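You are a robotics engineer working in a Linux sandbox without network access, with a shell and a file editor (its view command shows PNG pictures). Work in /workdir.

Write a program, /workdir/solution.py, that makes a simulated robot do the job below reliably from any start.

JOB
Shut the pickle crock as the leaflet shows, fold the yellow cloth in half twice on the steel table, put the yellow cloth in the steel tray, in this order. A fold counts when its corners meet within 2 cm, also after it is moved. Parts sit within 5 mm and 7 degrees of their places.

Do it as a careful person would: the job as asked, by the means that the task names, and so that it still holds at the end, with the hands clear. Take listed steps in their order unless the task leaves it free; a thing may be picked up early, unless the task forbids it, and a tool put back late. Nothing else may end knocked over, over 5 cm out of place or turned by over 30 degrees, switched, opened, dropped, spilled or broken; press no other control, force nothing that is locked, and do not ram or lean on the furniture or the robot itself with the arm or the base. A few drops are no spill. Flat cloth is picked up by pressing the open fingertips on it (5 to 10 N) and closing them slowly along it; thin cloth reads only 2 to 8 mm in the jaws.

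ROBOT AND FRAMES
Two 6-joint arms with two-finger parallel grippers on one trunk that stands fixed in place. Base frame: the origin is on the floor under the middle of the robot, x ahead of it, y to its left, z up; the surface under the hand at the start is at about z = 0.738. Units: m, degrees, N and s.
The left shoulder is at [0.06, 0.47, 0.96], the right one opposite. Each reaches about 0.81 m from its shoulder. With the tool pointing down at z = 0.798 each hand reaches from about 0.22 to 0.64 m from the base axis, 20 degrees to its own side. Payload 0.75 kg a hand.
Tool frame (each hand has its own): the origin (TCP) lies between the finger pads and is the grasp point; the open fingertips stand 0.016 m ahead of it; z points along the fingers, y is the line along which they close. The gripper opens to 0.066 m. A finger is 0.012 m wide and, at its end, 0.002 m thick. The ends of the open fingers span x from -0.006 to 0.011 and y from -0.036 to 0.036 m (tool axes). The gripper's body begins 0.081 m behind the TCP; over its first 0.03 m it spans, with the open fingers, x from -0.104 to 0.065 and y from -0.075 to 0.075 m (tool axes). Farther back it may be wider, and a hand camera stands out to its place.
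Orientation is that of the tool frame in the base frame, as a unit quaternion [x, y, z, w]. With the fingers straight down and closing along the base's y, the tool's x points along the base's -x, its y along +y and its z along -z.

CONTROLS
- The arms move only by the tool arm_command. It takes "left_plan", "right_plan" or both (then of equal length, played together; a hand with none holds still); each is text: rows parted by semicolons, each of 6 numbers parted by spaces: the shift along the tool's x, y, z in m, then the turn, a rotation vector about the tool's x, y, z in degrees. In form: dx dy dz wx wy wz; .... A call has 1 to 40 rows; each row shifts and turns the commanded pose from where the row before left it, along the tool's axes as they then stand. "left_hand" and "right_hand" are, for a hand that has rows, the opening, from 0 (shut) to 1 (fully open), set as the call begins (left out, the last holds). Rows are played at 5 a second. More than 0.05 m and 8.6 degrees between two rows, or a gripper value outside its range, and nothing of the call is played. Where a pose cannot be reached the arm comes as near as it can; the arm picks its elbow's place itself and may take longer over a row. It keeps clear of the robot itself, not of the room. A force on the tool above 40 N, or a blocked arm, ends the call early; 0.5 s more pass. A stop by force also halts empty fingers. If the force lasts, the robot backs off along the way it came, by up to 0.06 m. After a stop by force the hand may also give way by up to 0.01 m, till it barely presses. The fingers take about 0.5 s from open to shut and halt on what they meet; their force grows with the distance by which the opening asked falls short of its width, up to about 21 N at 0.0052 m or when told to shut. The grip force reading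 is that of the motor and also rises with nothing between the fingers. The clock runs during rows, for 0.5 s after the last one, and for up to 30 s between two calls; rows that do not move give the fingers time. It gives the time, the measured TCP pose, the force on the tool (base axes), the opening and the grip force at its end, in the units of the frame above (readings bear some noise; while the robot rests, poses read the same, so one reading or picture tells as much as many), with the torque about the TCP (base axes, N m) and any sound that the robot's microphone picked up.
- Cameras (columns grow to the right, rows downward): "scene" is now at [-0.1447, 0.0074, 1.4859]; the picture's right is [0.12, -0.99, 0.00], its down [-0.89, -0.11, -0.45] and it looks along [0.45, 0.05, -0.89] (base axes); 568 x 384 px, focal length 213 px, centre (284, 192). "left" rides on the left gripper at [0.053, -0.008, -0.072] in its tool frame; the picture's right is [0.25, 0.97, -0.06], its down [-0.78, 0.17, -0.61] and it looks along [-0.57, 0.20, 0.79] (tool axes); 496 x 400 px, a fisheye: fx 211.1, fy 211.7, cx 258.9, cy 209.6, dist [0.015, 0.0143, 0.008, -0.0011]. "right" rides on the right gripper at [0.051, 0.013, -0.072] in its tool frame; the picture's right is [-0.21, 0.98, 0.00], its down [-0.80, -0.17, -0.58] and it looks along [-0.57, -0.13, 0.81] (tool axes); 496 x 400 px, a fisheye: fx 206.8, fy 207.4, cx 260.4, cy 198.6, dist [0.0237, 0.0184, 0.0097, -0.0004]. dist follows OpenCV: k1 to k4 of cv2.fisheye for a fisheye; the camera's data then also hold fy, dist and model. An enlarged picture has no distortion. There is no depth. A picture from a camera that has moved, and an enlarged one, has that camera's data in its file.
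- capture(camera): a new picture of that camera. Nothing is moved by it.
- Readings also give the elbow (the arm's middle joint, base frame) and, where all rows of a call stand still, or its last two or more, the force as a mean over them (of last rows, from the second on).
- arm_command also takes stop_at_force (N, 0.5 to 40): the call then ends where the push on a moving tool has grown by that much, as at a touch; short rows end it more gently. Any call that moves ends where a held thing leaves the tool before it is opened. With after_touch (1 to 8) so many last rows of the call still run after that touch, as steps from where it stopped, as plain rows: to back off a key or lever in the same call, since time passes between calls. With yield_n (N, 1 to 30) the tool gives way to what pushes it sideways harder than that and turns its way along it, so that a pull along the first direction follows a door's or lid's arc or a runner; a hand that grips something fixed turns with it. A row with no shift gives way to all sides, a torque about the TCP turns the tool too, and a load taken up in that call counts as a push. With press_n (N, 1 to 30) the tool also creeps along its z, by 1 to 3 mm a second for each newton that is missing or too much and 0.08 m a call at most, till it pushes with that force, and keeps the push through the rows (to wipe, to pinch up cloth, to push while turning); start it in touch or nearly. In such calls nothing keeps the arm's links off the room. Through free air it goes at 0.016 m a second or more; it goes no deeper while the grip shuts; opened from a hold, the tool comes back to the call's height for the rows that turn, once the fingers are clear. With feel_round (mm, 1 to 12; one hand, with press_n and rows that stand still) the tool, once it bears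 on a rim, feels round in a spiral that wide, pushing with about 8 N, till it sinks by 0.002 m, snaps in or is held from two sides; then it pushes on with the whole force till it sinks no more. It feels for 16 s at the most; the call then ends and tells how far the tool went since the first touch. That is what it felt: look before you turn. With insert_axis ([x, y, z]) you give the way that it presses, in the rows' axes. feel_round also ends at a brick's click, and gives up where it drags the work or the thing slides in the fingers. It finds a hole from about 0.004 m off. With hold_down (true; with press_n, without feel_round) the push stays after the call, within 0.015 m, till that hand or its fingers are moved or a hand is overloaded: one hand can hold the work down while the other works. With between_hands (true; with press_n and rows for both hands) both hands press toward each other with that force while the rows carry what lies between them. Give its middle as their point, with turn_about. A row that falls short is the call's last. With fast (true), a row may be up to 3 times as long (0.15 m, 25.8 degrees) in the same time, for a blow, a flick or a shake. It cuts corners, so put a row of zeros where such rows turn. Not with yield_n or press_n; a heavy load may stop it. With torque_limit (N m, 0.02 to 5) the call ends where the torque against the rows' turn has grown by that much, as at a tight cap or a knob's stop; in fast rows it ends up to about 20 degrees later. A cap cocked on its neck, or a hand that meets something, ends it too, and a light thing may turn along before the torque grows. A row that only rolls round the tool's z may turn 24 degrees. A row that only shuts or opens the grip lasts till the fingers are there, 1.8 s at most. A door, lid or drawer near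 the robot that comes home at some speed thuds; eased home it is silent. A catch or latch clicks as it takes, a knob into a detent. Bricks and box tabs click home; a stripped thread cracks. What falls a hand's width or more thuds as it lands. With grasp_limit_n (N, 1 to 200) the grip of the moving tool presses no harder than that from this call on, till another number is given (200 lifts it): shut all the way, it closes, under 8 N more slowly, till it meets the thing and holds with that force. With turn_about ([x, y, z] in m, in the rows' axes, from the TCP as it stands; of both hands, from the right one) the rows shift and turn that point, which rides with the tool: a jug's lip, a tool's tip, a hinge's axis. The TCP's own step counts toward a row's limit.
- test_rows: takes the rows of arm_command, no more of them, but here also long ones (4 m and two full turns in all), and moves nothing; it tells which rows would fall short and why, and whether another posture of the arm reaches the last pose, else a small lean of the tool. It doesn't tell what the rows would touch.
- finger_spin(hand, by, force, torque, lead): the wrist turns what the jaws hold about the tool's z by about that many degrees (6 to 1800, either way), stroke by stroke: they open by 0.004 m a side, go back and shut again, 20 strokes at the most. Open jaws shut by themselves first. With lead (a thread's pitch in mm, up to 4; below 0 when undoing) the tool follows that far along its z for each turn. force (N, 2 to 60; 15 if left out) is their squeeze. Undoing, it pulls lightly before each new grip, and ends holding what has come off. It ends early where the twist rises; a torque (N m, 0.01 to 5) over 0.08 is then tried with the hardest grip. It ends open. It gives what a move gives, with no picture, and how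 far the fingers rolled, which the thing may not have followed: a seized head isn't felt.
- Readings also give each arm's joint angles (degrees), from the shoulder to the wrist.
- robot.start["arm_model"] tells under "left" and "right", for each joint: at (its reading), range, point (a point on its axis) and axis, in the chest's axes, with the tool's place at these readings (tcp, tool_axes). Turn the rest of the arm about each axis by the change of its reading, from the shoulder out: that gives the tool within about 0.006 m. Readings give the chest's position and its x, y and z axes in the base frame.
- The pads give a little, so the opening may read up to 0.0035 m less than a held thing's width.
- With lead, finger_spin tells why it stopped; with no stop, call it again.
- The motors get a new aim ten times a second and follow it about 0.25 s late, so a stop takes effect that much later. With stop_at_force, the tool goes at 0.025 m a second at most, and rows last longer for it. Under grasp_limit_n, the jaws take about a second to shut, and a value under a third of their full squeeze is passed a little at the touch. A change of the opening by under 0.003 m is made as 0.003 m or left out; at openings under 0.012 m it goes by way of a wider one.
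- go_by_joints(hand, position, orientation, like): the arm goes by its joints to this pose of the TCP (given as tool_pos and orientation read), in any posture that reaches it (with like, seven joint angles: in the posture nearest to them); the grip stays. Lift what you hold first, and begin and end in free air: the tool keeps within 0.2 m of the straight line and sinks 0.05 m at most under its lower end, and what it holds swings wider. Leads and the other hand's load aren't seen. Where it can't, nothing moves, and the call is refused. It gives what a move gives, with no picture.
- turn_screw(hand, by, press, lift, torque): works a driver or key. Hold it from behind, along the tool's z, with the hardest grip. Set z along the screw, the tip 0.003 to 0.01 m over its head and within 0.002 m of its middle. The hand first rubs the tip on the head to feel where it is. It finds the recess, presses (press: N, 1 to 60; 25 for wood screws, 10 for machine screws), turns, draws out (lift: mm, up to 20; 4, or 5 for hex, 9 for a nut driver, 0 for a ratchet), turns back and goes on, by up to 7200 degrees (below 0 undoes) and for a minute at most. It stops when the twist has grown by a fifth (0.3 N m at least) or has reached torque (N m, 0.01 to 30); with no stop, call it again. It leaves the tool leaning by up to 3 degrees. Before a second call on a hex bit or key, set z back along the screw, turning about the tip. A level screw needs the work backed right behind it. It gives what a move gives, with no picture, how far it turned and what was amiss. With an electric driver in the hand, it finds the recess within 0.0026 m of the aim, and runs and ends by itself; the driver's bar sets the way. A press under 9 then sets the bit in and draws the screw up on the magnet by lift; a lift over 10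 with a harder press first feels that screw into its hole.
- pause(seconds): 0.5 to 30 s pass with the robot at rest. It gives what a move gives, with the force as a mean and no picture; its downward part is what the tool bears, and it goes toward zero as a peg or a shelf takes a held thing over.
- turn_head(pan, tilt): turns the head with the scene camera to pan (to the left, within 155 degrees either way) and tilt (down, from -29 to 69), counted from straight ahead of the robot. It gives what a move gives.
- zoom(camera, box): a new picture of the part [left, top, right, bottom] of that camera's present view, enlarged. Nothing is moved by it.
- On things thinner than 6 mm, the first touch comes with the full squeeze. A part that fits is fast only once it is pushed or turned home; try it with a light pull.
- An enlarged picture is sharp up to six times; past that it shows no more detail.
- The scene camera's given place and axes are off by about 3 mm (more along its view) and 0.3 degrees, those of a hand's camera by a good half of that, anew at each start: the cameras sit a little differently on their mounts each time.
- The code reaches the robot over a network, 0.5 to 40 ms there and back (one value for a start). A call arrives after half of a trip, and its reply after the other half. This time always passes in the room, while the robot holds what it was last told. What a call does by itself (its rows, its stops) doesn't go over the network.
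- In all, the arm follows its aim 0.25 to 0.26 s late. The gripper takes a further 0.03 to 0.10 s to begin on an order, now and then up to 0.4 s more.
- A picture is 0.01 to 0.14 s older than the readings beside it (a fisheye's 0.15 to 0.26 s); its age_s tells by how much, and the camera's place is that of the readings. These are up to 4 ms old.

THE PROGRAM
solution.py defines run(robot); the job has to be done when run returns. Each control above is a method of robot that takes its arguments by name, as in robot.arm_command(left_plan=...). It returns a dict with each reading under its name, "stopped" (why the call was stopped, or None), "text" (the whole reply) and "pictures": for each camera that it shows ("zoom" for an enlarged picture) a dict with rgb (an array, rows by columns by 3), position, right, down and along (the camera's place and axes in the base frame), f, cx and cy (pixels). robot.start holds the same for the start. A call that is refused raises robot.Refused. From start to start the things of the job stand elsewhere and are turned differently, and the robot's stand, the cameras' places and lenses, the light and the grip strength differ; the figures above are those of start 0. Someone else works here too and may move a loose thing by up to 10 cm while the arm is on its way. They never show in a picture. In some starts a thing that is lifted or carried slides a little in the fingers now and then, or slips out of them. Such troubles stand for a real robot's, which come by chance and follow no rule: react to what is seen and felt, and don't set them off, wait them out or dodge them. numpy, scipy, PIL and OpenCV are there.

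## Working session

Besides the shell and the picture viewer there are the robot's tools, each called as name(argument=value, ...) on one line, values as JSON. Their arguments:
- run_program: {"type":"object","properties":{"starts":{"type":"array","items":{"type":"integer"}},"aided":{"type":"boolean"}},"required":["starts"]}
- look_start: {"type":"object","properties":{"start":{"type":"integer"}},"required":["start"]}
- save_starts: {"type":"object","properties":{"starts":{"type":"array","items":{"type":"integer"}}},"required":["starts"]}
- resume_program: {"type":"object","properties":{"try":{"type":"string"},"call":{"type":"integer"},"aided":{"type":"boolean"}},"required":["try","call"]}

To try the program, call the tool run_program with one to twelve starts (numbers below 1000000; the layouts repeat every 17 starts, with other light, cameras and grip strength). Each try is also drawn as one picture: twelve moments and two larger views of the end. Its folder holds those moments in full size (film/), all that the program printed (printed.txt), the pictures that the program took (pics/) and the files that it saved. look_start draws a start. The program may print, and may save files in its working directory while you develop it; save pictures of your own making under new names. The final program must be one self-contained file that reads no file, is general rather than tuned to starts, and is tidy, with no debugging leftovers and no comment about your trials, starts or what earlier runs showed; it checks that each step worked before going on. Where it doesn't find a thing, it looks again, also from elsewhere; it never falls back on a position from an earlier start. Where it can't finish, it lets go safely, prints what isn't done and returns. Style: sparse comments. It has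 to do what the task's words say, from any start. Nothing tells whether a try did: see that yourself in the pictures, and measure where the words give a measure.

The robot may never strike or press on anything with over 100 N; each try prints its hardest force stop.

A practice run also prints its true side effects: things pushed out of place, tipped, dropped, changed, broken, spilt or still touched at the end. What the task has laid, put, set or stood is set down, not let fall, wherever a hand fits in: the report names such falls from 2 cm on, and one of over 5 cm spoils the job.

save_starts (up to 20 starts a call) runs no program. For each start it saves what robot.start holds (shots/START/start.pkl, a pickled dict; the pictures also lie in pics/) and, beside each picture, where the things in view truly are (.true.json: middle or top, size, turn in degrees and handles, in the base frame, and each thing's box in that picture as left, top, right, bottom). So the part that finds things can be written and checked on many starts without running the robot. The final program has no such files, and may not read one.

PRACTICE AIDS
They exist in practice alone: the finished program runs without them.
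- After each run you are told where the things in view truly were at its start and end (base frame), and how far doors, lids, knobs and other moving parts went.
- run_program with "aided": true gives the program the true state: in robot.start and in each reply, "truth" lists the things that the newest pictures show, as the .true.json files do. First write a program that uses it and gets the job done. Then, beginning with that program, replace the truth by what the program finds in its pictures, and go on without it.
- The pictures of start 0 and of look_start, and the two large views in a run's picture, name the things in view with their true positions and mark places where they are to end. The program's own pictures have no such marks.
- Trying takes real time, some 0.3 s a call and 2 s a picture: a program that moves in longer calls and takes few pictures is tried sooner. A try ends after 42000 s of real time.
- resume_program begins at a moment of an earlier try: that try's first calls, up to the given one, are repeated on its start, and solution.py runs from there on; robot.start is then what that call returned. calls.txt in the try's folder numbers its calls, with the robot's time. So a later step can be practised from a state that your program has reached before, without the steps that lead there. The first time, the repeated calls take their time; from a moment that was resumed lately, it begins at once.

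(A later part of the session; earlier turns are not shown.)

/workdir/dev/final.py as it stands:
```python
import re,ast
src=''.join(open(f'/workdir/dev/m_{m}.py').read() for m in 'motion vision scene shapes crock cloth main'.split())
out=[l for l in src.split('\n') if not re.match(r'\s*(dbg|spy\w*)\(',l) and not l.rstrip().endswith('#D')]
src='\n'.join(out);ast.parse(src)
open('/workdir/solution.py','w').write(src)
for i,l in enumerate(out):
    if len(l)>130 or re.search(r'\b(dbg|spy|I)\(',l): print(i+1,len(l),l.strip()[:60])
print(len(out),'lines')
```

```bash
cd /workdir
cd dev && python final.py && python lint.py; wc /workdir/solution.py; cp /workdir/solution.py old/clean_141.py; cat m_main.py; cat ends.py
```

```text
1477 lines
 1476  8911 75385 /workdir/solution.py


# ---------------------------------------------------------------- the job

def run(robot):
    troubles = Setback, robot.Refused
    undone = ["shut the pickle crock", "fold the yellow cloth", "put the yellow cloth in the steel tray"]
    bench = Bench(robot)
    tidying = [bench.park]
    try:
        bench.survey()
        crock, cloth = Crock(bench), Cloth(bench)
        for step, tries, let_go in ((crock.shut, 1, crock.empty_hand), (cloth.fold, 12, cloth.set_down),
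                                    (cloth.put_in_tray, 3, cloth.set_down)):
            tidying = [let_go, bench.park]
            persist(step, tries)
            undone.pop(0)
    except troubles as trouble:
        print(f"Stopped: {trouble}. Not done: {', '.join(undone)}.")
        for step in tidying:
            try:
                step()
            except troubles as trouble:
                print(f"The hands may not be clear: {trouble}.")
import sys,numpy as np
for l in sys.stdin:
    if not l.strip(): continue
    s,c=l.split(None,1);C=np.array(eval(c[:c.rindex(']')+1]))*1000;D=np.linalg.norm(C[:,None]-C,axis=-1);H=np.linalg.norm((C[:,None]-C)[...,:2],axis=-1)
    print(s,'max3d %.1f'%D.max(),'adjacent3d %.1f'%max(D[i,(i+1)%4] for i in range(4)),'max2d %.1f'%H.max())
```

run_program(starts=[211,212,213,214,215,216,217,218,219,220,221,222])

```text
start 211: the program ran to its end; ended at 522 s after 329 calls; force stops 0; side effects: none; picture: runs/141_start211/film.png
truly, at the start (base frame, m): wooden disc middle [0.34, 0.374, 0.763], turned -16.0 degrees; stone ring middle [0.484, 0.213, 0.751], turned -84.0 degrees; stone ring middle [0.572, 0.192, 0.751], turned -179.0 degrees; crock lid middle [0.357, 0.229, 0.763], turned -85.0 degrees; yellow cloth middle [0.496, -0.047, 0.736], its own corners [[0.332, 0.136, 0.736], [0.366, -0.259, 0.739], [0.663, -0.231, 0.736], [0.626, 0.165, 0.736]], 100% lying open; steel table top [0.641, -0.035, 0.735], turned -85.0 degrees; cloth tray top [0.502, -0.391, 0.739], turned -77.0 degrees; pickle crock middle [0.555, 0.336, 0.792], turned -85.0 degrees; crock work board middle [0.456, 0.285, 0.739], turned -85.0 degrees; steel tray middle [0.502, -0.391, 0.746], turned -77.0 degrees
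truly, at the end (base frame, m): wooden disc middle [0.556, 0.334, 0.817], turned -11.0 degrees; stone ring middle [0.556, 0.333, 0.811], turned -7.0 degrees; stone ring middle [0.556, 0.335, 0.828], turned -135.0 degrees; crock lid middle [0.556, 0.335, 0.855], turned -61.0 degrees; yellow cloth middle [0.501, -0.396, 0.745], its own corners [[0.58, -0.31, 0.742], [0.575, -0.303, 0.748], [0.568, -0.302, 0.752], [0.58, -0.313, 0.74]], 25% lying open; steel table top [0.641, -0.035, 0.735], turned -85.0 degrees; cloth tray top [0.502, -0.391, 0.739], turned -77.0 degrees; steel tray middle [0.502, -0.391, 0.746], turned -77.0 degrees; pickle crock middle [0.555, 0.336, 0.792], turned -85.0 degrees; crock work board middle [0.456, 0.285, 0.739], turned -85.0 degrees

start 212: the program ran to its end; ended at 568 s after 375 calls; force stops 0; side effects: none; picture: runs/141_start212/film.png
truly, at the start (base frame, m): wooden disc middle [0.459, 0.389, 0.765], turned -90.0 degrees; stone ring middle [0.471, 0.258, 0.752], turned 86.0 degrees; stone ring middle [0.642, 0.259, 0.752], turned 176.0 degrees; crock lid middle [0.379, 0.287, 0.764], turned -90.0 degrees; yellow cloth middle [0.495, -0.01, 0.737], its own corners [[0.352, 0.189, 0.737], [0.342, -0.207, 0.74], [0.64, -0.211, 0.737], [0.647, 0.186, 0.737]], 100% lying open; steel table top [0.638, -0.001, 0.736], turned -90.0 degrees; cloth tray top [0.502, -0.33, 0.74], turned -88.0 degrees; crock work board middle [0.483, 0.334, 0.74], turned -90.0 degrees; pickle crock middle [0.586, 0.376, 0.793], turned -90.0 degrees
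truly, at the end (base frame, m): wooden disc middle [0.586, 0.377, 0.818], turned -89.0 degrees; stone ring middle [0.586, 0.378, 0.812], turned 98.0 degrees; stone ring middle [0.586, 0.376, 0.829], turned 117.0 degrees; crock lid middle [0.587, 0.375, 0.856], turned -70.0 degrees; yellow cloth middle [0.499, -0.339, 0.747], its own corners [[0.585, -0.263, 0.743], [0.589, -0.262, 0.752], [0.581, -0.262, 0.756], [0.585, -0.265, 0.741]], 25% lying open; steel table top [0.638, -0.001, 0.736], turned -90.0 degrees; cloth tray top [0.502, -0.33, 0.74], turned -88.0 degrees; crock work board middle [0.483, 0.334, 0.74], turned -90.0 degrees; pickle crock middle [0.586, 0.376, 0.793], turned -90.0 degrees; steel tray middle [0.502, -0.33, 0.747], turned -88.0 degrees

start 213: the program ran to its end; ended at 649 s after 419 calls; force stops 0; side effects: none; picture: runs/141_start213/film.png
truly, at the start (base frame, m): wooden disc middle [0.426, 0.297, 0.767], turned -110.0 degrees; stone ring middle [0.441, 0.129, 0.755], turned -9.0 degrees; stone ring middle [0.627, 0.125, 0.751], turned 57.0 degrees; crock lid middle [0.338, 0.17, 0.767], turned -95.0 degrees; yellow cloth middle [0.425, -0.126, 0.739], its own corners [[0.296, 0.083, 0.739], [0.258, -0.312, 0.743], [0.555, -0.337, 0.739], [0.59, 0.059, 0.74]], 100% lying open; steel table top [0.569, -0.141, 0.738], turned -95.0 degrees; cloth tray top [0.423, -0.456, 0.742], turned -94.0 degrees; crock work board middle [0.446, 0.207, 0.742], turned -95.0 degrees; pickle crock middle [0.552, 0.239, 0.796], turned -95.0 degrees
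truly, at the end (base frame, m): wooden disc middle [0.542, 0.241, 0.821], turned -107.0 degrees; stone ring middle [0.542, 0.239, 0.815], turned -43.0 degrees; stone ring middle [0.541, 0.241, 0.832], turned 36.0 degrees; crock lid middle [0.541, 0.24, 0.859], turned -74.0 degrees; yellow cloth middle [0.412, -0.464, 0.748], its own corners [[0.509, -0.398, 0.745], [0.512, -0.402, 0.751], [0.5, -0.413, 0.752], [0.509, -0.4, 0.743]], 24% lying open; steel table top [0.569, -0.141, 0.738], turned -95.0 degrees; cloth tray top [0.423, -0.456, 0.742], turned -94.0 degrees; steel tray middle [0.423, -0.456, 0.749], turned -94.0 degrees
Trying again: the stone ring has moved
Trying again: the hand cannot get at the stone ring

start 214: the program ran to its end; ended at 537 s after 355 calls; force stops 0; side effects: none; picture: runs/141_start214/film.png
truly, at the start (base frame, m): wooden disc middle [0.351, 0.491, 0.768], turned -148.0 degrees; stone ring middle [0.457, 0.341, 0.756], turned -83.0 degrees; stone ring middle [0.591, 0.335, 0.755], turned -127.0 degrees; crock lid middle [0.313, 0.35, 0.768], turned -83.0 degrees; yellow cloth middle [0.447, 0.067, 0.74], its own corners [[0.281, 0.248, 0.74], [0.319, -0.146, 0.744], [0.615, -0.114, 0.74], [0.573, 0.281, 0.741]], 100% lying open; steel table top [0.603, 0.094, 0.74], turned -83.0 degrees; cloth tray top [0.457, -0.294, 0.743], turned -89.0 degrees; pickle crock middle [0.508, 0.462, 0.797], turned -83.0 degrees; crock work board middle [0.411, 0.408, 0.743], turned -83.0 degrees; steel tray middle [0.457, -0.294, 0.75], turned -89.0 degrees
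truly, at the end (base frame, m): wooden disc middle [0.509, 0.463, 0.822], turned -154.0 degrees; stone ring middle [0.51, 0.463, 0.816], turned -110.0 degrees; stone ring middle [0.509, 0.462, 0.833], turned -114.0 degrees; crock lid middle [0.508, 0.462, 0.86], turned -69.0 degrees; yellow cloth middle [0.443, -0.296, 0.749], its own corners [[0.532, -0.221, 0.746], [0.535, -0.221, 0.752], [0.52, -0.221, 0.752], [0.533, -0.222, 0.744]], 24% lying open; steel table top [0.603, 0.094, 0.74], turned -83.0 degrees; cloth tray top [0.457, -0.294, 0.743], turned -89.0 degrees; pickle crock middle [0.508, 0.462, 0.797], turned -83.0 degrees; crock work board middle [0.411, 0.408, 0.743], turned -83.0 degrees; steel tray middle [0.457, -0.294, 0.75], turned -89.0 degrees
Trying again: the crock lid is not where it was

start 215: the program ran to its end; ended at 555 s after 354 calls; force stops 0; side effects: none; picture: runs/141_start215/film.png
truly, at the start (base frame, m): wooden disc middle [0.419, 0.402, 0.776], turned -52.0 degrees; stone ring middle [0.464, 0.202, 0.764], turned -52.0 degrees; stone ring middle [0.698, 0.21, 0.756], turned 47.0 degrees; crock lid middle [0.37, 0.258, 0.776], turned -94.0 degrees; yellow cloth middle [0.448, -0.043, 0.749], its own corners [[0.315, 0.164, 0.749], [0.285, -0.232, 0.752], [0.582, -0.251, 0.749], [0.609, 0.146, 0.749]], 100% lying open; steel table top [0.607, -0.048, 0.748], turned -94.0 degrees; cloth tray top [0.466, -0.378, 0.752], turned -105.0 degrees; crock work board middle [0.477, 0.297, 0.752], turned -94.0 degrees; pickle crock middle [0.583, 0.332, 0.805], turned -94.0 degrees; steel tray middle [0.466, -0.378, 0.759], turned -105.0 degrees
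truly, at the end (base frame, m): wooden disc middle [0.583, 0.331, 0.83], turned -58.0 degrees; stone ring middle [0.582, 0.332, 0.824], turned -29.0 degrees; stone ring middle [0.584, 0.33, 0.841], turned 49.0 degrees; crock lid middle [0.583, 0.33, 0.868], turned -70.0 degrees; yellow cloth middle [0.474, -0.39, 0.757], its own corners [[0.581, -0.345, 0.753], [0.586, -0.343, 0.762], [0.574, -0.344, 0.762], [0.582, -0.348, 0.753]], 25% lying open; steel table top [0.607, -0.048, 0.748], turned -94.0 degrees; cloth tray top [0.466, -0.378, 0.752], turned -105.0 degrees; steel tray middle [0.466, -0.378, 0.759], turned -105.0 degrees; crock work board middle [0.477, 0.297, 0.752], turned -94.0 degrees; pickle crock middle [0.583, 0.332, 0.805], turned -94.0 degrees

start 216: the program ran to its end; ended at 564 s after 356 calls; force stops 0; side effects: none; picture: runs/141_start216/film.png
truly, at the start (base frame, m): wooden disc middle [0.475, 0.447, 0.778], turned -96.0 degrees; stone ring middle [0.501, 0.3, 0.766], turned -44.0 degrees; stone ring middle [0.732, 0.301, 0.758], turned 173.0 degrees; crock lid middle [0.385, 0.355, 0.778], turned -96.0 degrees; yellow cloth middle [0.446, 0.055, 0.75], its own corners [[0.313, 0.261, 0.75], [0.285, -0.135, 0.754], [0.582, -0.153, 0.75], [0.607, 0.244, 0.751]], 100% lying open; steel table top [0.61, 0.04, 0.75], turned -96.0 degrees; cloth tray top [0.449, -0.284, 0.754], turned -106.0 degrees; pickle crock middle [0.6, 0.421, 0.807], turned -96.0 degrees; crock work board middle [0.493, 0.39, 0.754], turned -96.0 degrees; steel tray middle [0.449, -0.284, 0.761], turned -106.0 degrees
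truly, at the end (base frame, m): wooden disc middle [0.6, 0.42, 0.832], turned -98.0 degrees; stone ring middle [0.599, 0.421, 0.826], turned -28.0 degrees; stone ring middle [0.6, 0.419, 0.843], turned 99.0 degrees; crock lid middle [0.6, 0.419, 0.87], turned -82.0 degrees; yellow cloth middle [0.442, -0.282, 0.761], its own corners [[0.546, -0.238, 0.756], [0.558, -0.235, 0.762], [0.547, -0.24, 0.771], [0.547, -0.241, 0.754]], 26% lying open; steel table top [0.61, 0.04, 0.75], turned -96.0 degrees; cloth tray top [0.449, -0.284, 0.754], turned -106.0 degrees; crock work board middle [0.493, 0.39, 0.754], turned -96.0 degrees; pickle crock middle [0.6, 0.42, 0.807], turned -96.0 degrees; steel tray middle [0.449, -0.284, 0.761], turned -106.0 degrees

start 217: the program ran to its end; ended at 586 s after 378 calls; force stops 0; side effects: none; picture: runs/141_start217/film.png
truly, at the start (base frame, m): wooden disc middle [0.327, 0.364, 0.776], turned 174.0 degrees; stone ring middle [0.47, 0.175, 0.764], turned 171.0 degrees; stone ring middle [0.6, 0.15, 0.756], turned -88.0 degrees; crock lid middle [0.292, 0.224, 0.776], turned -88.0 degrees; yellow cloth middle [0.404, -0.069, 0.748], its own corners [[0.25, 0.122, 0.748], [0.263, -0.275, 0.752], [0.561, -0.261, 0.748], [0.544, 0.136, 0.748]], 100% lying open; steel table top [0.562, -0.053, 0.747], turned -88.0 degrees; cloth tray top [0.453, -0.405, 0.751], turned -96.0 degrees; crock work board middle [0.394, 0.275, 0.751], turned -88.0 degrees; pickle crock middle [0.495, 0.322, 0.805], turned -88.0 degrees; steel tray middle [0.453, -0.405, 0.758], turned -96.0 degrees
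truly, at the end (base frame, m): wooden disc middle [0.495, 0.322, 0.83], turned 176.0 degrees; stone ring middle [0.495, 0.321, 0.824], turned -142.0 degrees; stone ring middle [0.496, 0.322, 0.841], turned -100.0 degrees; crock lid middle [0.494, 0.322, 0.868], turned -60.0 degrees; yellow cloth middle [0.455, -0.407, 0.758], its own corners [[0.553, -0.346, 0.754], [0.561, -0.347, 0.759], [0.553, -0.35, 0.761], [0.554, -0.347, 0.752]], 25% lying open; steel table top [0.562, -0.053, 0.747], turned -88.0 degrees; cloth tray top [0.453, -0.405, 0.751], turned -96.0 degrees; steel tray middle [0.453, -0.405, 0.758], turned -96.0 degrees; pickle crock middle [0.495, 0.322, 0.805], turned -88.0 degrees; crock work board middle [0.394, 0.275, 0.751], turned -88.0 degrees
Trying again: the stone ring has moved

start 218: the program ran to its end; ended at 522 s after 332 calls; force stops 0; side effects: none; picture: runs/141_start218/film.png
truly, at the start (base frame, m): wooden disc middle [0.376, 0.424, 0.762], turned -57.0 degrees; stone ring middle [0.636, 0.227, 0.742], turned 176.0 degrees; stone ring middle [0.467, 0.24, 0.75], turned 176.0 degrees; crock lid middle [0.315, 0.282, 0.762], turned -93.0 degrees; yellow cloth middle [0.383, -0.01, 0.734], its own corners [[0.251, 0.197, 0.734], [0.22, -0.198, 0.738], [0.517, -0.218, 0.734], [0.545, 0.178, 0.735]], 100% lying open; steel table top [0.558, -0.02, 0.734], turned -93.0 degrees; cloth tray top [0.372, -0.345, 0.737], turned -84.0 degrees; pickle crock middle [0.527, 0.359, 0.791], turned -93.0 degrees; crock work board middle [0.422, 0.323, 0.737], turned -93.0 degrees
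truly, at the end (base frame, m): wooden disc middle [0.527, 0.361, 0.816], turned -62.0 degrees; stone ring middle [0.529, 0.361, 0.827], turned -175.0 degrees; stone ring middle [0.527, 0.361, 0.81], turned 131.0 degrees; crock lid middle [0.526, 0.359, 0.854], turned -70.0 degrees; yellow cloth middle [0.382, -0.35, 0.743], its own corners [[0.465, -0.267, 0.74], [0.466, -0.266, 0.746], [0.451, -0.265, 0.743], [0.465, -0.269, 0.738]], 24% lying open; steel table top [0.558, -0.02, 0.734], turned -93.0 degrees; cloth tray top [0.372, -0.345, 0.737], turned -84.0 degrees; steel tray middle [0.372, -0.345, 0.744], turned -84.0 degrees; pickle crock middle [0.527, 0.359, 0.791], turned -93.0 degrees; crock work board middle [0.422, 0.323, 0.737], turned -93.0 degrees

start 219: the program ran to its end; ended at 554 s after 355 calls; force stops 0; side effects: none; picture: runs/141_start219/film.png
truly, at the start (base frame, m): wooden disc middle [0.378, 0.405, 0.765], turned -88.0 degrees; stone ring middle [0.437, 0.264, 0.753], turned -109.0 degrees; stone ring middle [0.518, 0.269, 0.753], turned -73.0 degrees; crock lid middle [0.302, 0.3, 0.765], turned -88.0 degrees; yellow cloth middle [0.397, 0.006, 0.737], its own corners [[0.24, 0.195, 0.737], [0.259, -0.201, 0.741], [0.556, -0.184, 0.737], [0.534, 0.214, 0.738]], 100% lying open; steel table top [0.572, 0.022, 0.736], turned -88.0 degrees; cloth tray top [0.424, -0.313, 0.74], turned -85.0 degrees; steel tray middle [0.424, -0.313, 0.747], turned -85.0 degrees; crock work board middle [0.404, 0.351, 0.74], turned -88.0 degrees; pickle crock middle [0.505, 0.396, 0.794], turned -88.0 degrees; pickle crock leaflet middle [0.732, -0.032, 0.869], turned -85.0 degrees
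truly, at the end (base frame, m): wooden disc middle [0.506, 0.397, 0.819], turned -86.0 degrees; stone ring middle [0.505, 0.397, 0.813], turned -84.0 degrees; stone ring middle [0.507, 0.397, 0.83], turned -148.0 degrees; crock lid middle [0.506, 0.397, 0.857], turned -56.0 degrees; yellow cloth middle [0.423, -0.32, 0.747], its own corners [[0.509, -0.239, 0.743], [0.501, -0.238, 0.753], [0.498, -0.233, 0.754], [0.509, -0.241, 0.741]], 25% lying open; steel table top [0.572, 0.022, 0.736], turned -88.0 degrees; cloth tray top [0.424, -0.313, 0.74], turned -85.0 degrees; pickle crock middle [0.506, 0.396, 0.794], turned -88.0 degrees; crock work board middle [0.404, 0.351, 0.74], turned -88.0 degrees; steel tray middle [0.424, -0.313, 0.747], turned -85.0 degrees

start 220: the program ran to its end; ended at 692 s after 420 calls; force stops 0; side effects: none; picture: runs/141_start220/film.png
truly, at the start (base frame, m): wooden disc middle [0.464, 0.429, 0.771], turned -78.0 degrees; stone ring middle [0.56, 0.26, 0.759], turned -91.0 degrees; stone ring middle [0.733, 0.344, 0.751], turned -164.0 degrees; crock lid middle [0.418, 0.288, 0.771], turned -91.0 degrees; yellow cloth middle [0.513, -0.01, 0.743], its own corners [[0.376, 0.194, 0.743], [0.355, -0.202, 0.747], [0.653, -0.215, 0.743], [0.67, 0.183, 0.744]], 100% lying open; steel table top [0.671, -0.006, 0.743], turned -91.0 degrees; cloth tray top [0.503, -0.324, 0.747], turned -89.0 degrees; crock work board middle [0.523, 0.333, 0.747], turned -91.0 degrees; pickle crock middle [0.627, 0.373, 0.8], turned -91.0 degrees
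truly, at the end (base frame, m): wooden disc middle [0.619, 0.372, 0.825], turned -81.0 degrees; stone ring middle [0.619, 0.371, 0.819], turned -121.0 degrees; crock lid middle [0.618, 0.372, 0.863], turned -76.0 degrees; yellow cloth middle [0.515, -0.327, 0.753], its own corners [[0.607, -0.257, 0.749], [0.607, -0.257, 0.757], [0.603, -0.255, 0.756], [0.608, -0.258, 0.747]], 23% lying open; steel table top [0.671, -0.006, 0.743], turned -91.0 degrees; cloth tray top [0.503, -0.324, 0.747], turned -89.0 degrees; steel tray middle [0.503, -0.324, 0.754], turned -89.0 degrees; crock work board middle [0.523, 0.333, 0.747], turned -91.0 degrees; pickle crock middle [0.618, 0.371, 0.8], turned -90.0 degrees
Trying again: the hand cannot get at the stone ring
Trying again: the stone ring has moved

start 221: the program ran to its end; ended at 578 s after 365 calls; force stops 0; side effects: none; picture: runs/141_start221/film.png
truly, at the start (base frame, m): wooden disc middle [0.398, 0.345, 0.767], turned -89.0 degrees; stone ring middle [0.528, 0.217, 0.755], turned -78.0 degrees; stone ring middle [0.599, 0.233, 0.752], turned -84.0 degrees; crock lid middle [0.32, 0.242, 0.767], turned -89.0 degrees; yellow cloth middle [0.428, -0.04, 0.739], its own corners [[0.29, 0.163, 0.739], [0.27, -0.233, 0.743], [0.568, -0.244, 0.739], [0.584, 0.153, 0.739]], 100% lying open; steel table top [0.585, -0.041, 0.738], turned -89.0 degrees; cloth tray top [0.464, -0.397, 0.742], turned -103.0 degrees; crock work board middle [0.423, 0.291, 0.742], turned -89.0 degrees; pickle crock middle [0.525, 0.335, 0.796], turned -89.0 degrees
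truly, at the end (base frame, m): wooden disc middle [0.526, 0.335, 0.821], turned -84.0 degrees; stone ring middle [0.526, 0.336, 0.815], turned -141.0 degrees; stone ring middle [0.526, 0.334, 0.832], turned -146.0 degrees; crock lid middle [0.526, 0.335, 0.859], turned -63.0 degrees; yellow cloth middle [0.45, -0.402, 0.749], its own corners [[0.557, -0.353, 0.745], [0.561, -0.348, 0.753], [0.55, -0.357, 0.756], [0.555, -0.351, 0.743]], 26% lying open; steel table top [0.585, -0.041, 0.738], turned -89.0 degrees; cloth tray top [0.464, -0.397, 0.742], turned -103.0 degrees; steel tray middle [0.464, -0.397, 0.749], turned -103.0 degrees; pickle crock middle [0.525, 0.335, 0.796], turned -89.0 degrees; crock work board middle [0.423, 0.291, 0.742], turned -89.0 degrees

start 222: the program ran to its end; ended at 640 s after 423 calls; force stops 0; side effects: none; picture: runs/141_start222/film.png
truly, at the start (base frame, m): wooden disc middle [0.422, 0.33, 0.776], turned -90.0 degrees; stone ring middle [0.445, 0.195, 0.764], turned -114.0 degrees; stone ring middle [0.554, 0.188, 0.764], turned -104.0 degrees; crock lid middle [0.342, 0.228, 0.776], turned -90.0 degrees; yellow cloth middle [0.468, -0.052, 0.749], its own corners [[0.306, 0.135, 0.748], [0.509, -0.113, 0.749], [0.602, -0.261, 0.748], [0.603, 0.138, 0.749]], 84% lying open; steel table top [0.6, -0.061, 0.747], turned -90.0 degrees; cloth tray top [0.442, -0.417, 0.751], turned -91.0 degrees; crock work board middle [0.446, 0.274, 0.751], turned -90.0 degrees; pickle crock middle [0.549, 0.316, 0.805], turned -90.0 degrees; steel tray middle [0.442, -0.417, 0.758], turned -91.0 degrees
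truly, at the end (base frame, m): wooden disc middle [0.55, 0.316, 0.83], turned -85.0 degrees; stone ring middle [0.551, 0.317, 0.824], turned -95.0 degrees; stone ring middle [0.551, 0.317, 0.841], turned 178.0 degrees; crock lid middle [0.55, 0.315, 0.868], turned -66.0 degrees; yellow cloth middle [0.452, -0.418, 0.757], its own corners [[0.551, -0.363, 0.754], [0.556, -0.361, 0.752], [0.552, -0.363, 0.763], [0.55, -0.359, 0.752]], 25% lying open; steel table top [0.6, -0.061, 0.747], turned -90.0 degrees; cloth tray top [0.442, -0.417, 0.751], turned -91.0 degrees; steel tray middle [0.442, -0.417, 0.758], turned -91.0 degrees; pickle crock middle [0.549, 0.316, 0.805], turned -90.0 degrees; crock work board middle [0.446, 0.274, 0.751], turned -90.0 degrees
Trying again: the fingers have taken both layers
```

```bash
cd /workdir/dev && cat > ends_141.txt <<'EOF'
211 [[0.58, -0.31, 0.742], [0.575, -0.303, 0.748], [0.568, -0.302, 0.752], [0.58, -0.313, 0.74]] 13
212 [[0.585, -0.263, 0.743], [0.589, -0.262, 0.752], [0.581, -0.262, 0.756], [0.585, -0.265, 0.741]] 2
213 [[0.509, -0.398, 0.745], [0.512, -0.402, 0.751], [0.5, -0.413, 0.752], [0.509, -0.4, 0.743]] -4
214 [[0.532, -0.221, 0.746], [0.535, -0.221, 0.752], [0.52, -0.221, 0.752], [0.533, -0.222, 0.744]] 1
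215 [[0.581, -0.345, 0.753], [0.586, -0.343, 0.762], [0.574, -0.344, 0.762], [0.582, -0.348, 0.753]] -15
216 [[0.546, -0.238, 0.756], [0.558, -0.235, 0.762], [0.547, -0.24, 0.771], [0.547, -0.241, 0.754]] -16
217 [[0.553, -0.346, 0.754], [0.561, -0.347, 0.759], [0.553, -0.35, 0.761], [0.554, -0.347, 0.752]] -6
218 [[0.465, -0.267, 0.74], [0.466, -0.266, 0.746], [0.451, -0.265, 0.743], [0.465, -0.269, 0.738]] 6
219 [[0.509, -0.239, 0.743], [0.501, -0.238, 0.753], [0.498, -0.233, 0.754], [0.509, -0.241, 0.741]] 5
220 [[0.607, -0.257, 0.749], [0.607, -0.257, 0.757], [0.603, -0.255, 0.756], [0.608, -0.258, 0.747]] 1
221 [[0.557, -0.353, 0.745], [0.561, -0.348, 0.753], [0.55, -0.357, 0.756], [0.555, -0.351, 0.743]] -13
222 [[0.551, -0.363, 0.754], [0.556, -0.361, 0.752], [0.552, -0.363, 0.763], [0.55, -0.359, 0.752]] -1
EOF
python ends.py < ends_141.txt
```

```text
211 max3d 20.2 adjacent3d 20.2 max2d 16.3
212 max3d 15.8 adjacent3d 15.8 max2d 8.0
213 max3d 18.8 adjacent3d 18.2 max2d 17.5
214 max3d 15.3 adjacent3d 15.3 max2d 15.0
215 max3d 12.7 adjacent3d 12.7 max2d 12.0
216 max3d 17.0 adjacent3d 17.0 max2d 12.5
217 max3d 9.9 adjacent3d 9.5 max2d 8.5
218 max3d 15.4 adjacent3d 15.4 max2d 15.0
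219 max3d 18.8 adjacent3d 18.8 max2d 13.6
220 max3d 10.7 adjacent3d 10.7 max2d 5.8
221 max3d 15.2 adjacent3d 15.2 max2d 14.2
222 max3d 11.9 adjacent3d 11.9 max2d 6.3
```

View /workdir/runs/141_start220/film.png

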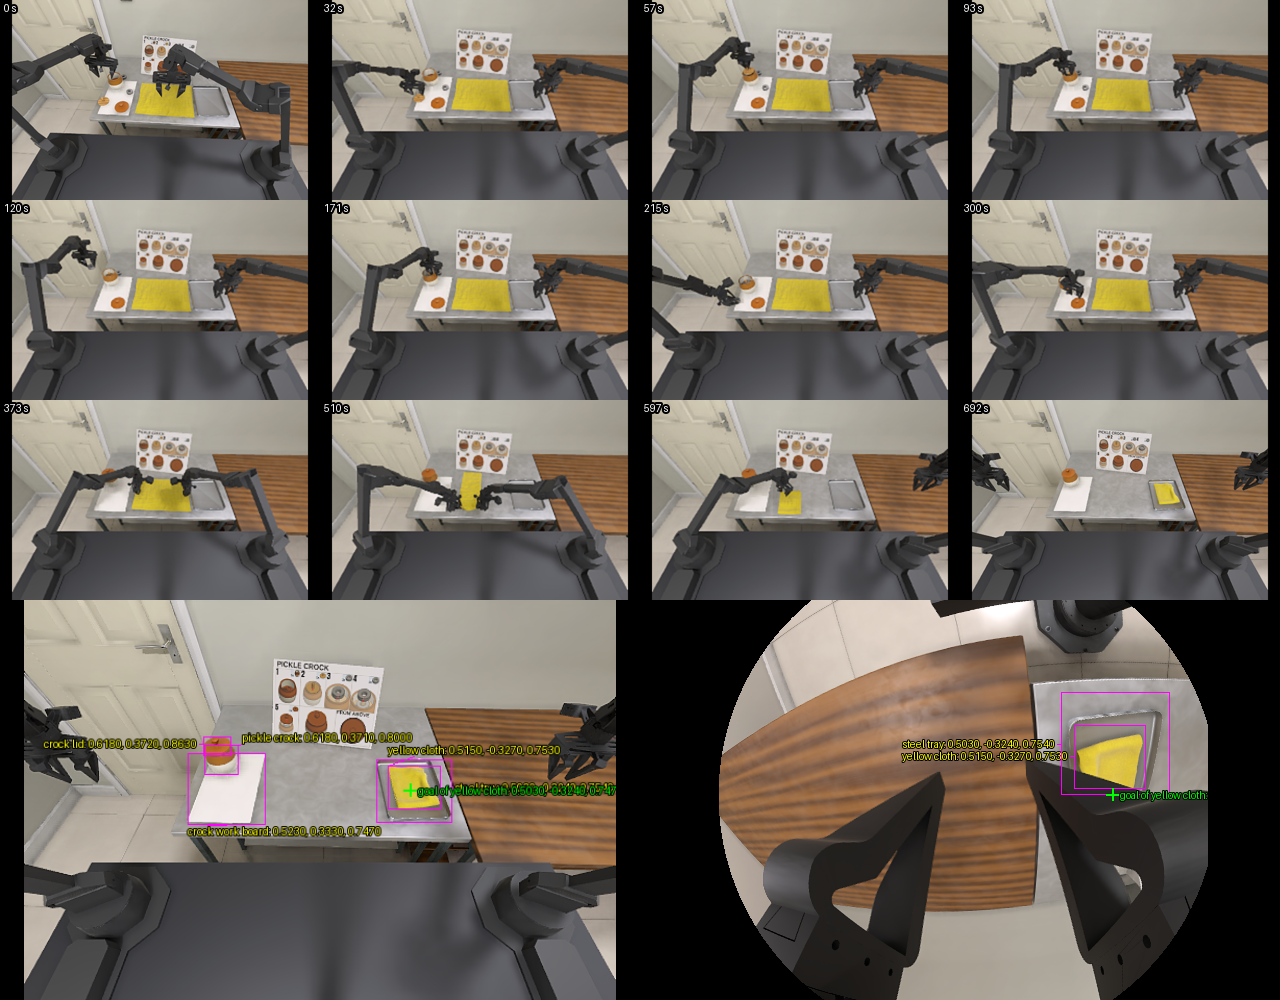

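```bash
cd /workdir/runs/141_start220; ls; ls pics | head -150 | tr '\n' ' '; cat printed.txt
```

```text
calls.txt
film
film.png
pics
printed.txt
solution.py
000_left.json 000_left.png 000_right.json 000_right.png 000_scene.json 000_scene.png 005_scene.json 005_scene.png 006_zoom.json 006_zoom.png 007_zoom.json 007_zoom.png 008_zoom.json 008_zoom.png 010_left.json 010_left.png 011_right.json 011_right.png 014_left.json 014_left.png 015_right.json 015_right.png 017_left.json 017_left.png 018_right.json 018_right.png 020_left.json 020_left.png 021_right.json 021_right.png 024_left.json 024_left.png 025_right.json 025_right.png 027_zoom.json 027_zoom.png 030_zoom.json 030_zoom.png 032_zoom.json 032_zoom.png 044_zoom.json 044_zoom.png 045_zoom.json 045_zoom.png 084_zoom.json 084_zoom.png 087_zoom.json 087_zoom.png 089_zoom.json 089_zoom.png 099_zoom.json 099_zoom.png 100_zoom.json 100_zoom.png 124_zoom.json 124_zoom.png 126_zoom.json 126_zoom.png 129_zoom.json 129_zoom.png 143_zoom.json 143_zoom.png 146_zoom.json 146_zoom.png 148_zoom.json 148_zoom.png 158_zoom.json 158_zoom.png 175_zoom.json 175_zoom.png 177_zoom.json 177_zoom.png 179_zoom.json 179_zoom.png 181_zoom.json 181_zoom.png 184_zoom.json 184_zoom.png 193_zoom.json 193_zoom.png 194_zoom.json 194_zoom.png 210_zoom.json 210_zoom.png 212_zoom.json 212_zoom.png 215_zoom.json 215_zoom.png 223_zoom.json 223_zoom.png 224_zoom.json 224_zoom.png 235_zoom.json 235_zoom.png 240_zoom.json 240_zoom.png 242_zoom.json 242_zoom.png 243_zoom.json 243_zoom.png 286_zoom.json 286_zoom.png 287_zoom.json 287_zoom.png 305_zoom.json 305_zoom.png 306_zoom.json 306_zoom.png 309_zoom.json 309_zoom.png 310_zoom.json 310_zoom.png 355_zoom.json 355_zoom.png 357_zoom.json 357_zoom.png 359_zoom.json 359_zoom.png 362_zoom.json 362_zoom.png 372_zoom.json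 372_zoom.png 373_zoom.json 373_zoom.png 391_zoom.json 391_zoom.png 392_zoom.json 392_zoom.png 407_zoom.json 407_zoom.png 408_zoom.json 408_zoom.png 410_zoom.json 410_zoom.png 411_zoom.json 411_zoom.png 412_zoom.json 412_zoom.png 413_zoom.json 413_zoom.png 425_zoom.json 425_zoom.png 426_zoom.json 426_zoom.png 427_zoom.json 427_zoom.png 428_zoom.json 428_zoom.png 431_zoom.json 431_zoom.png Trying again: the hand cannot get at the stone ring
Trying again: the stone ring has moved
```

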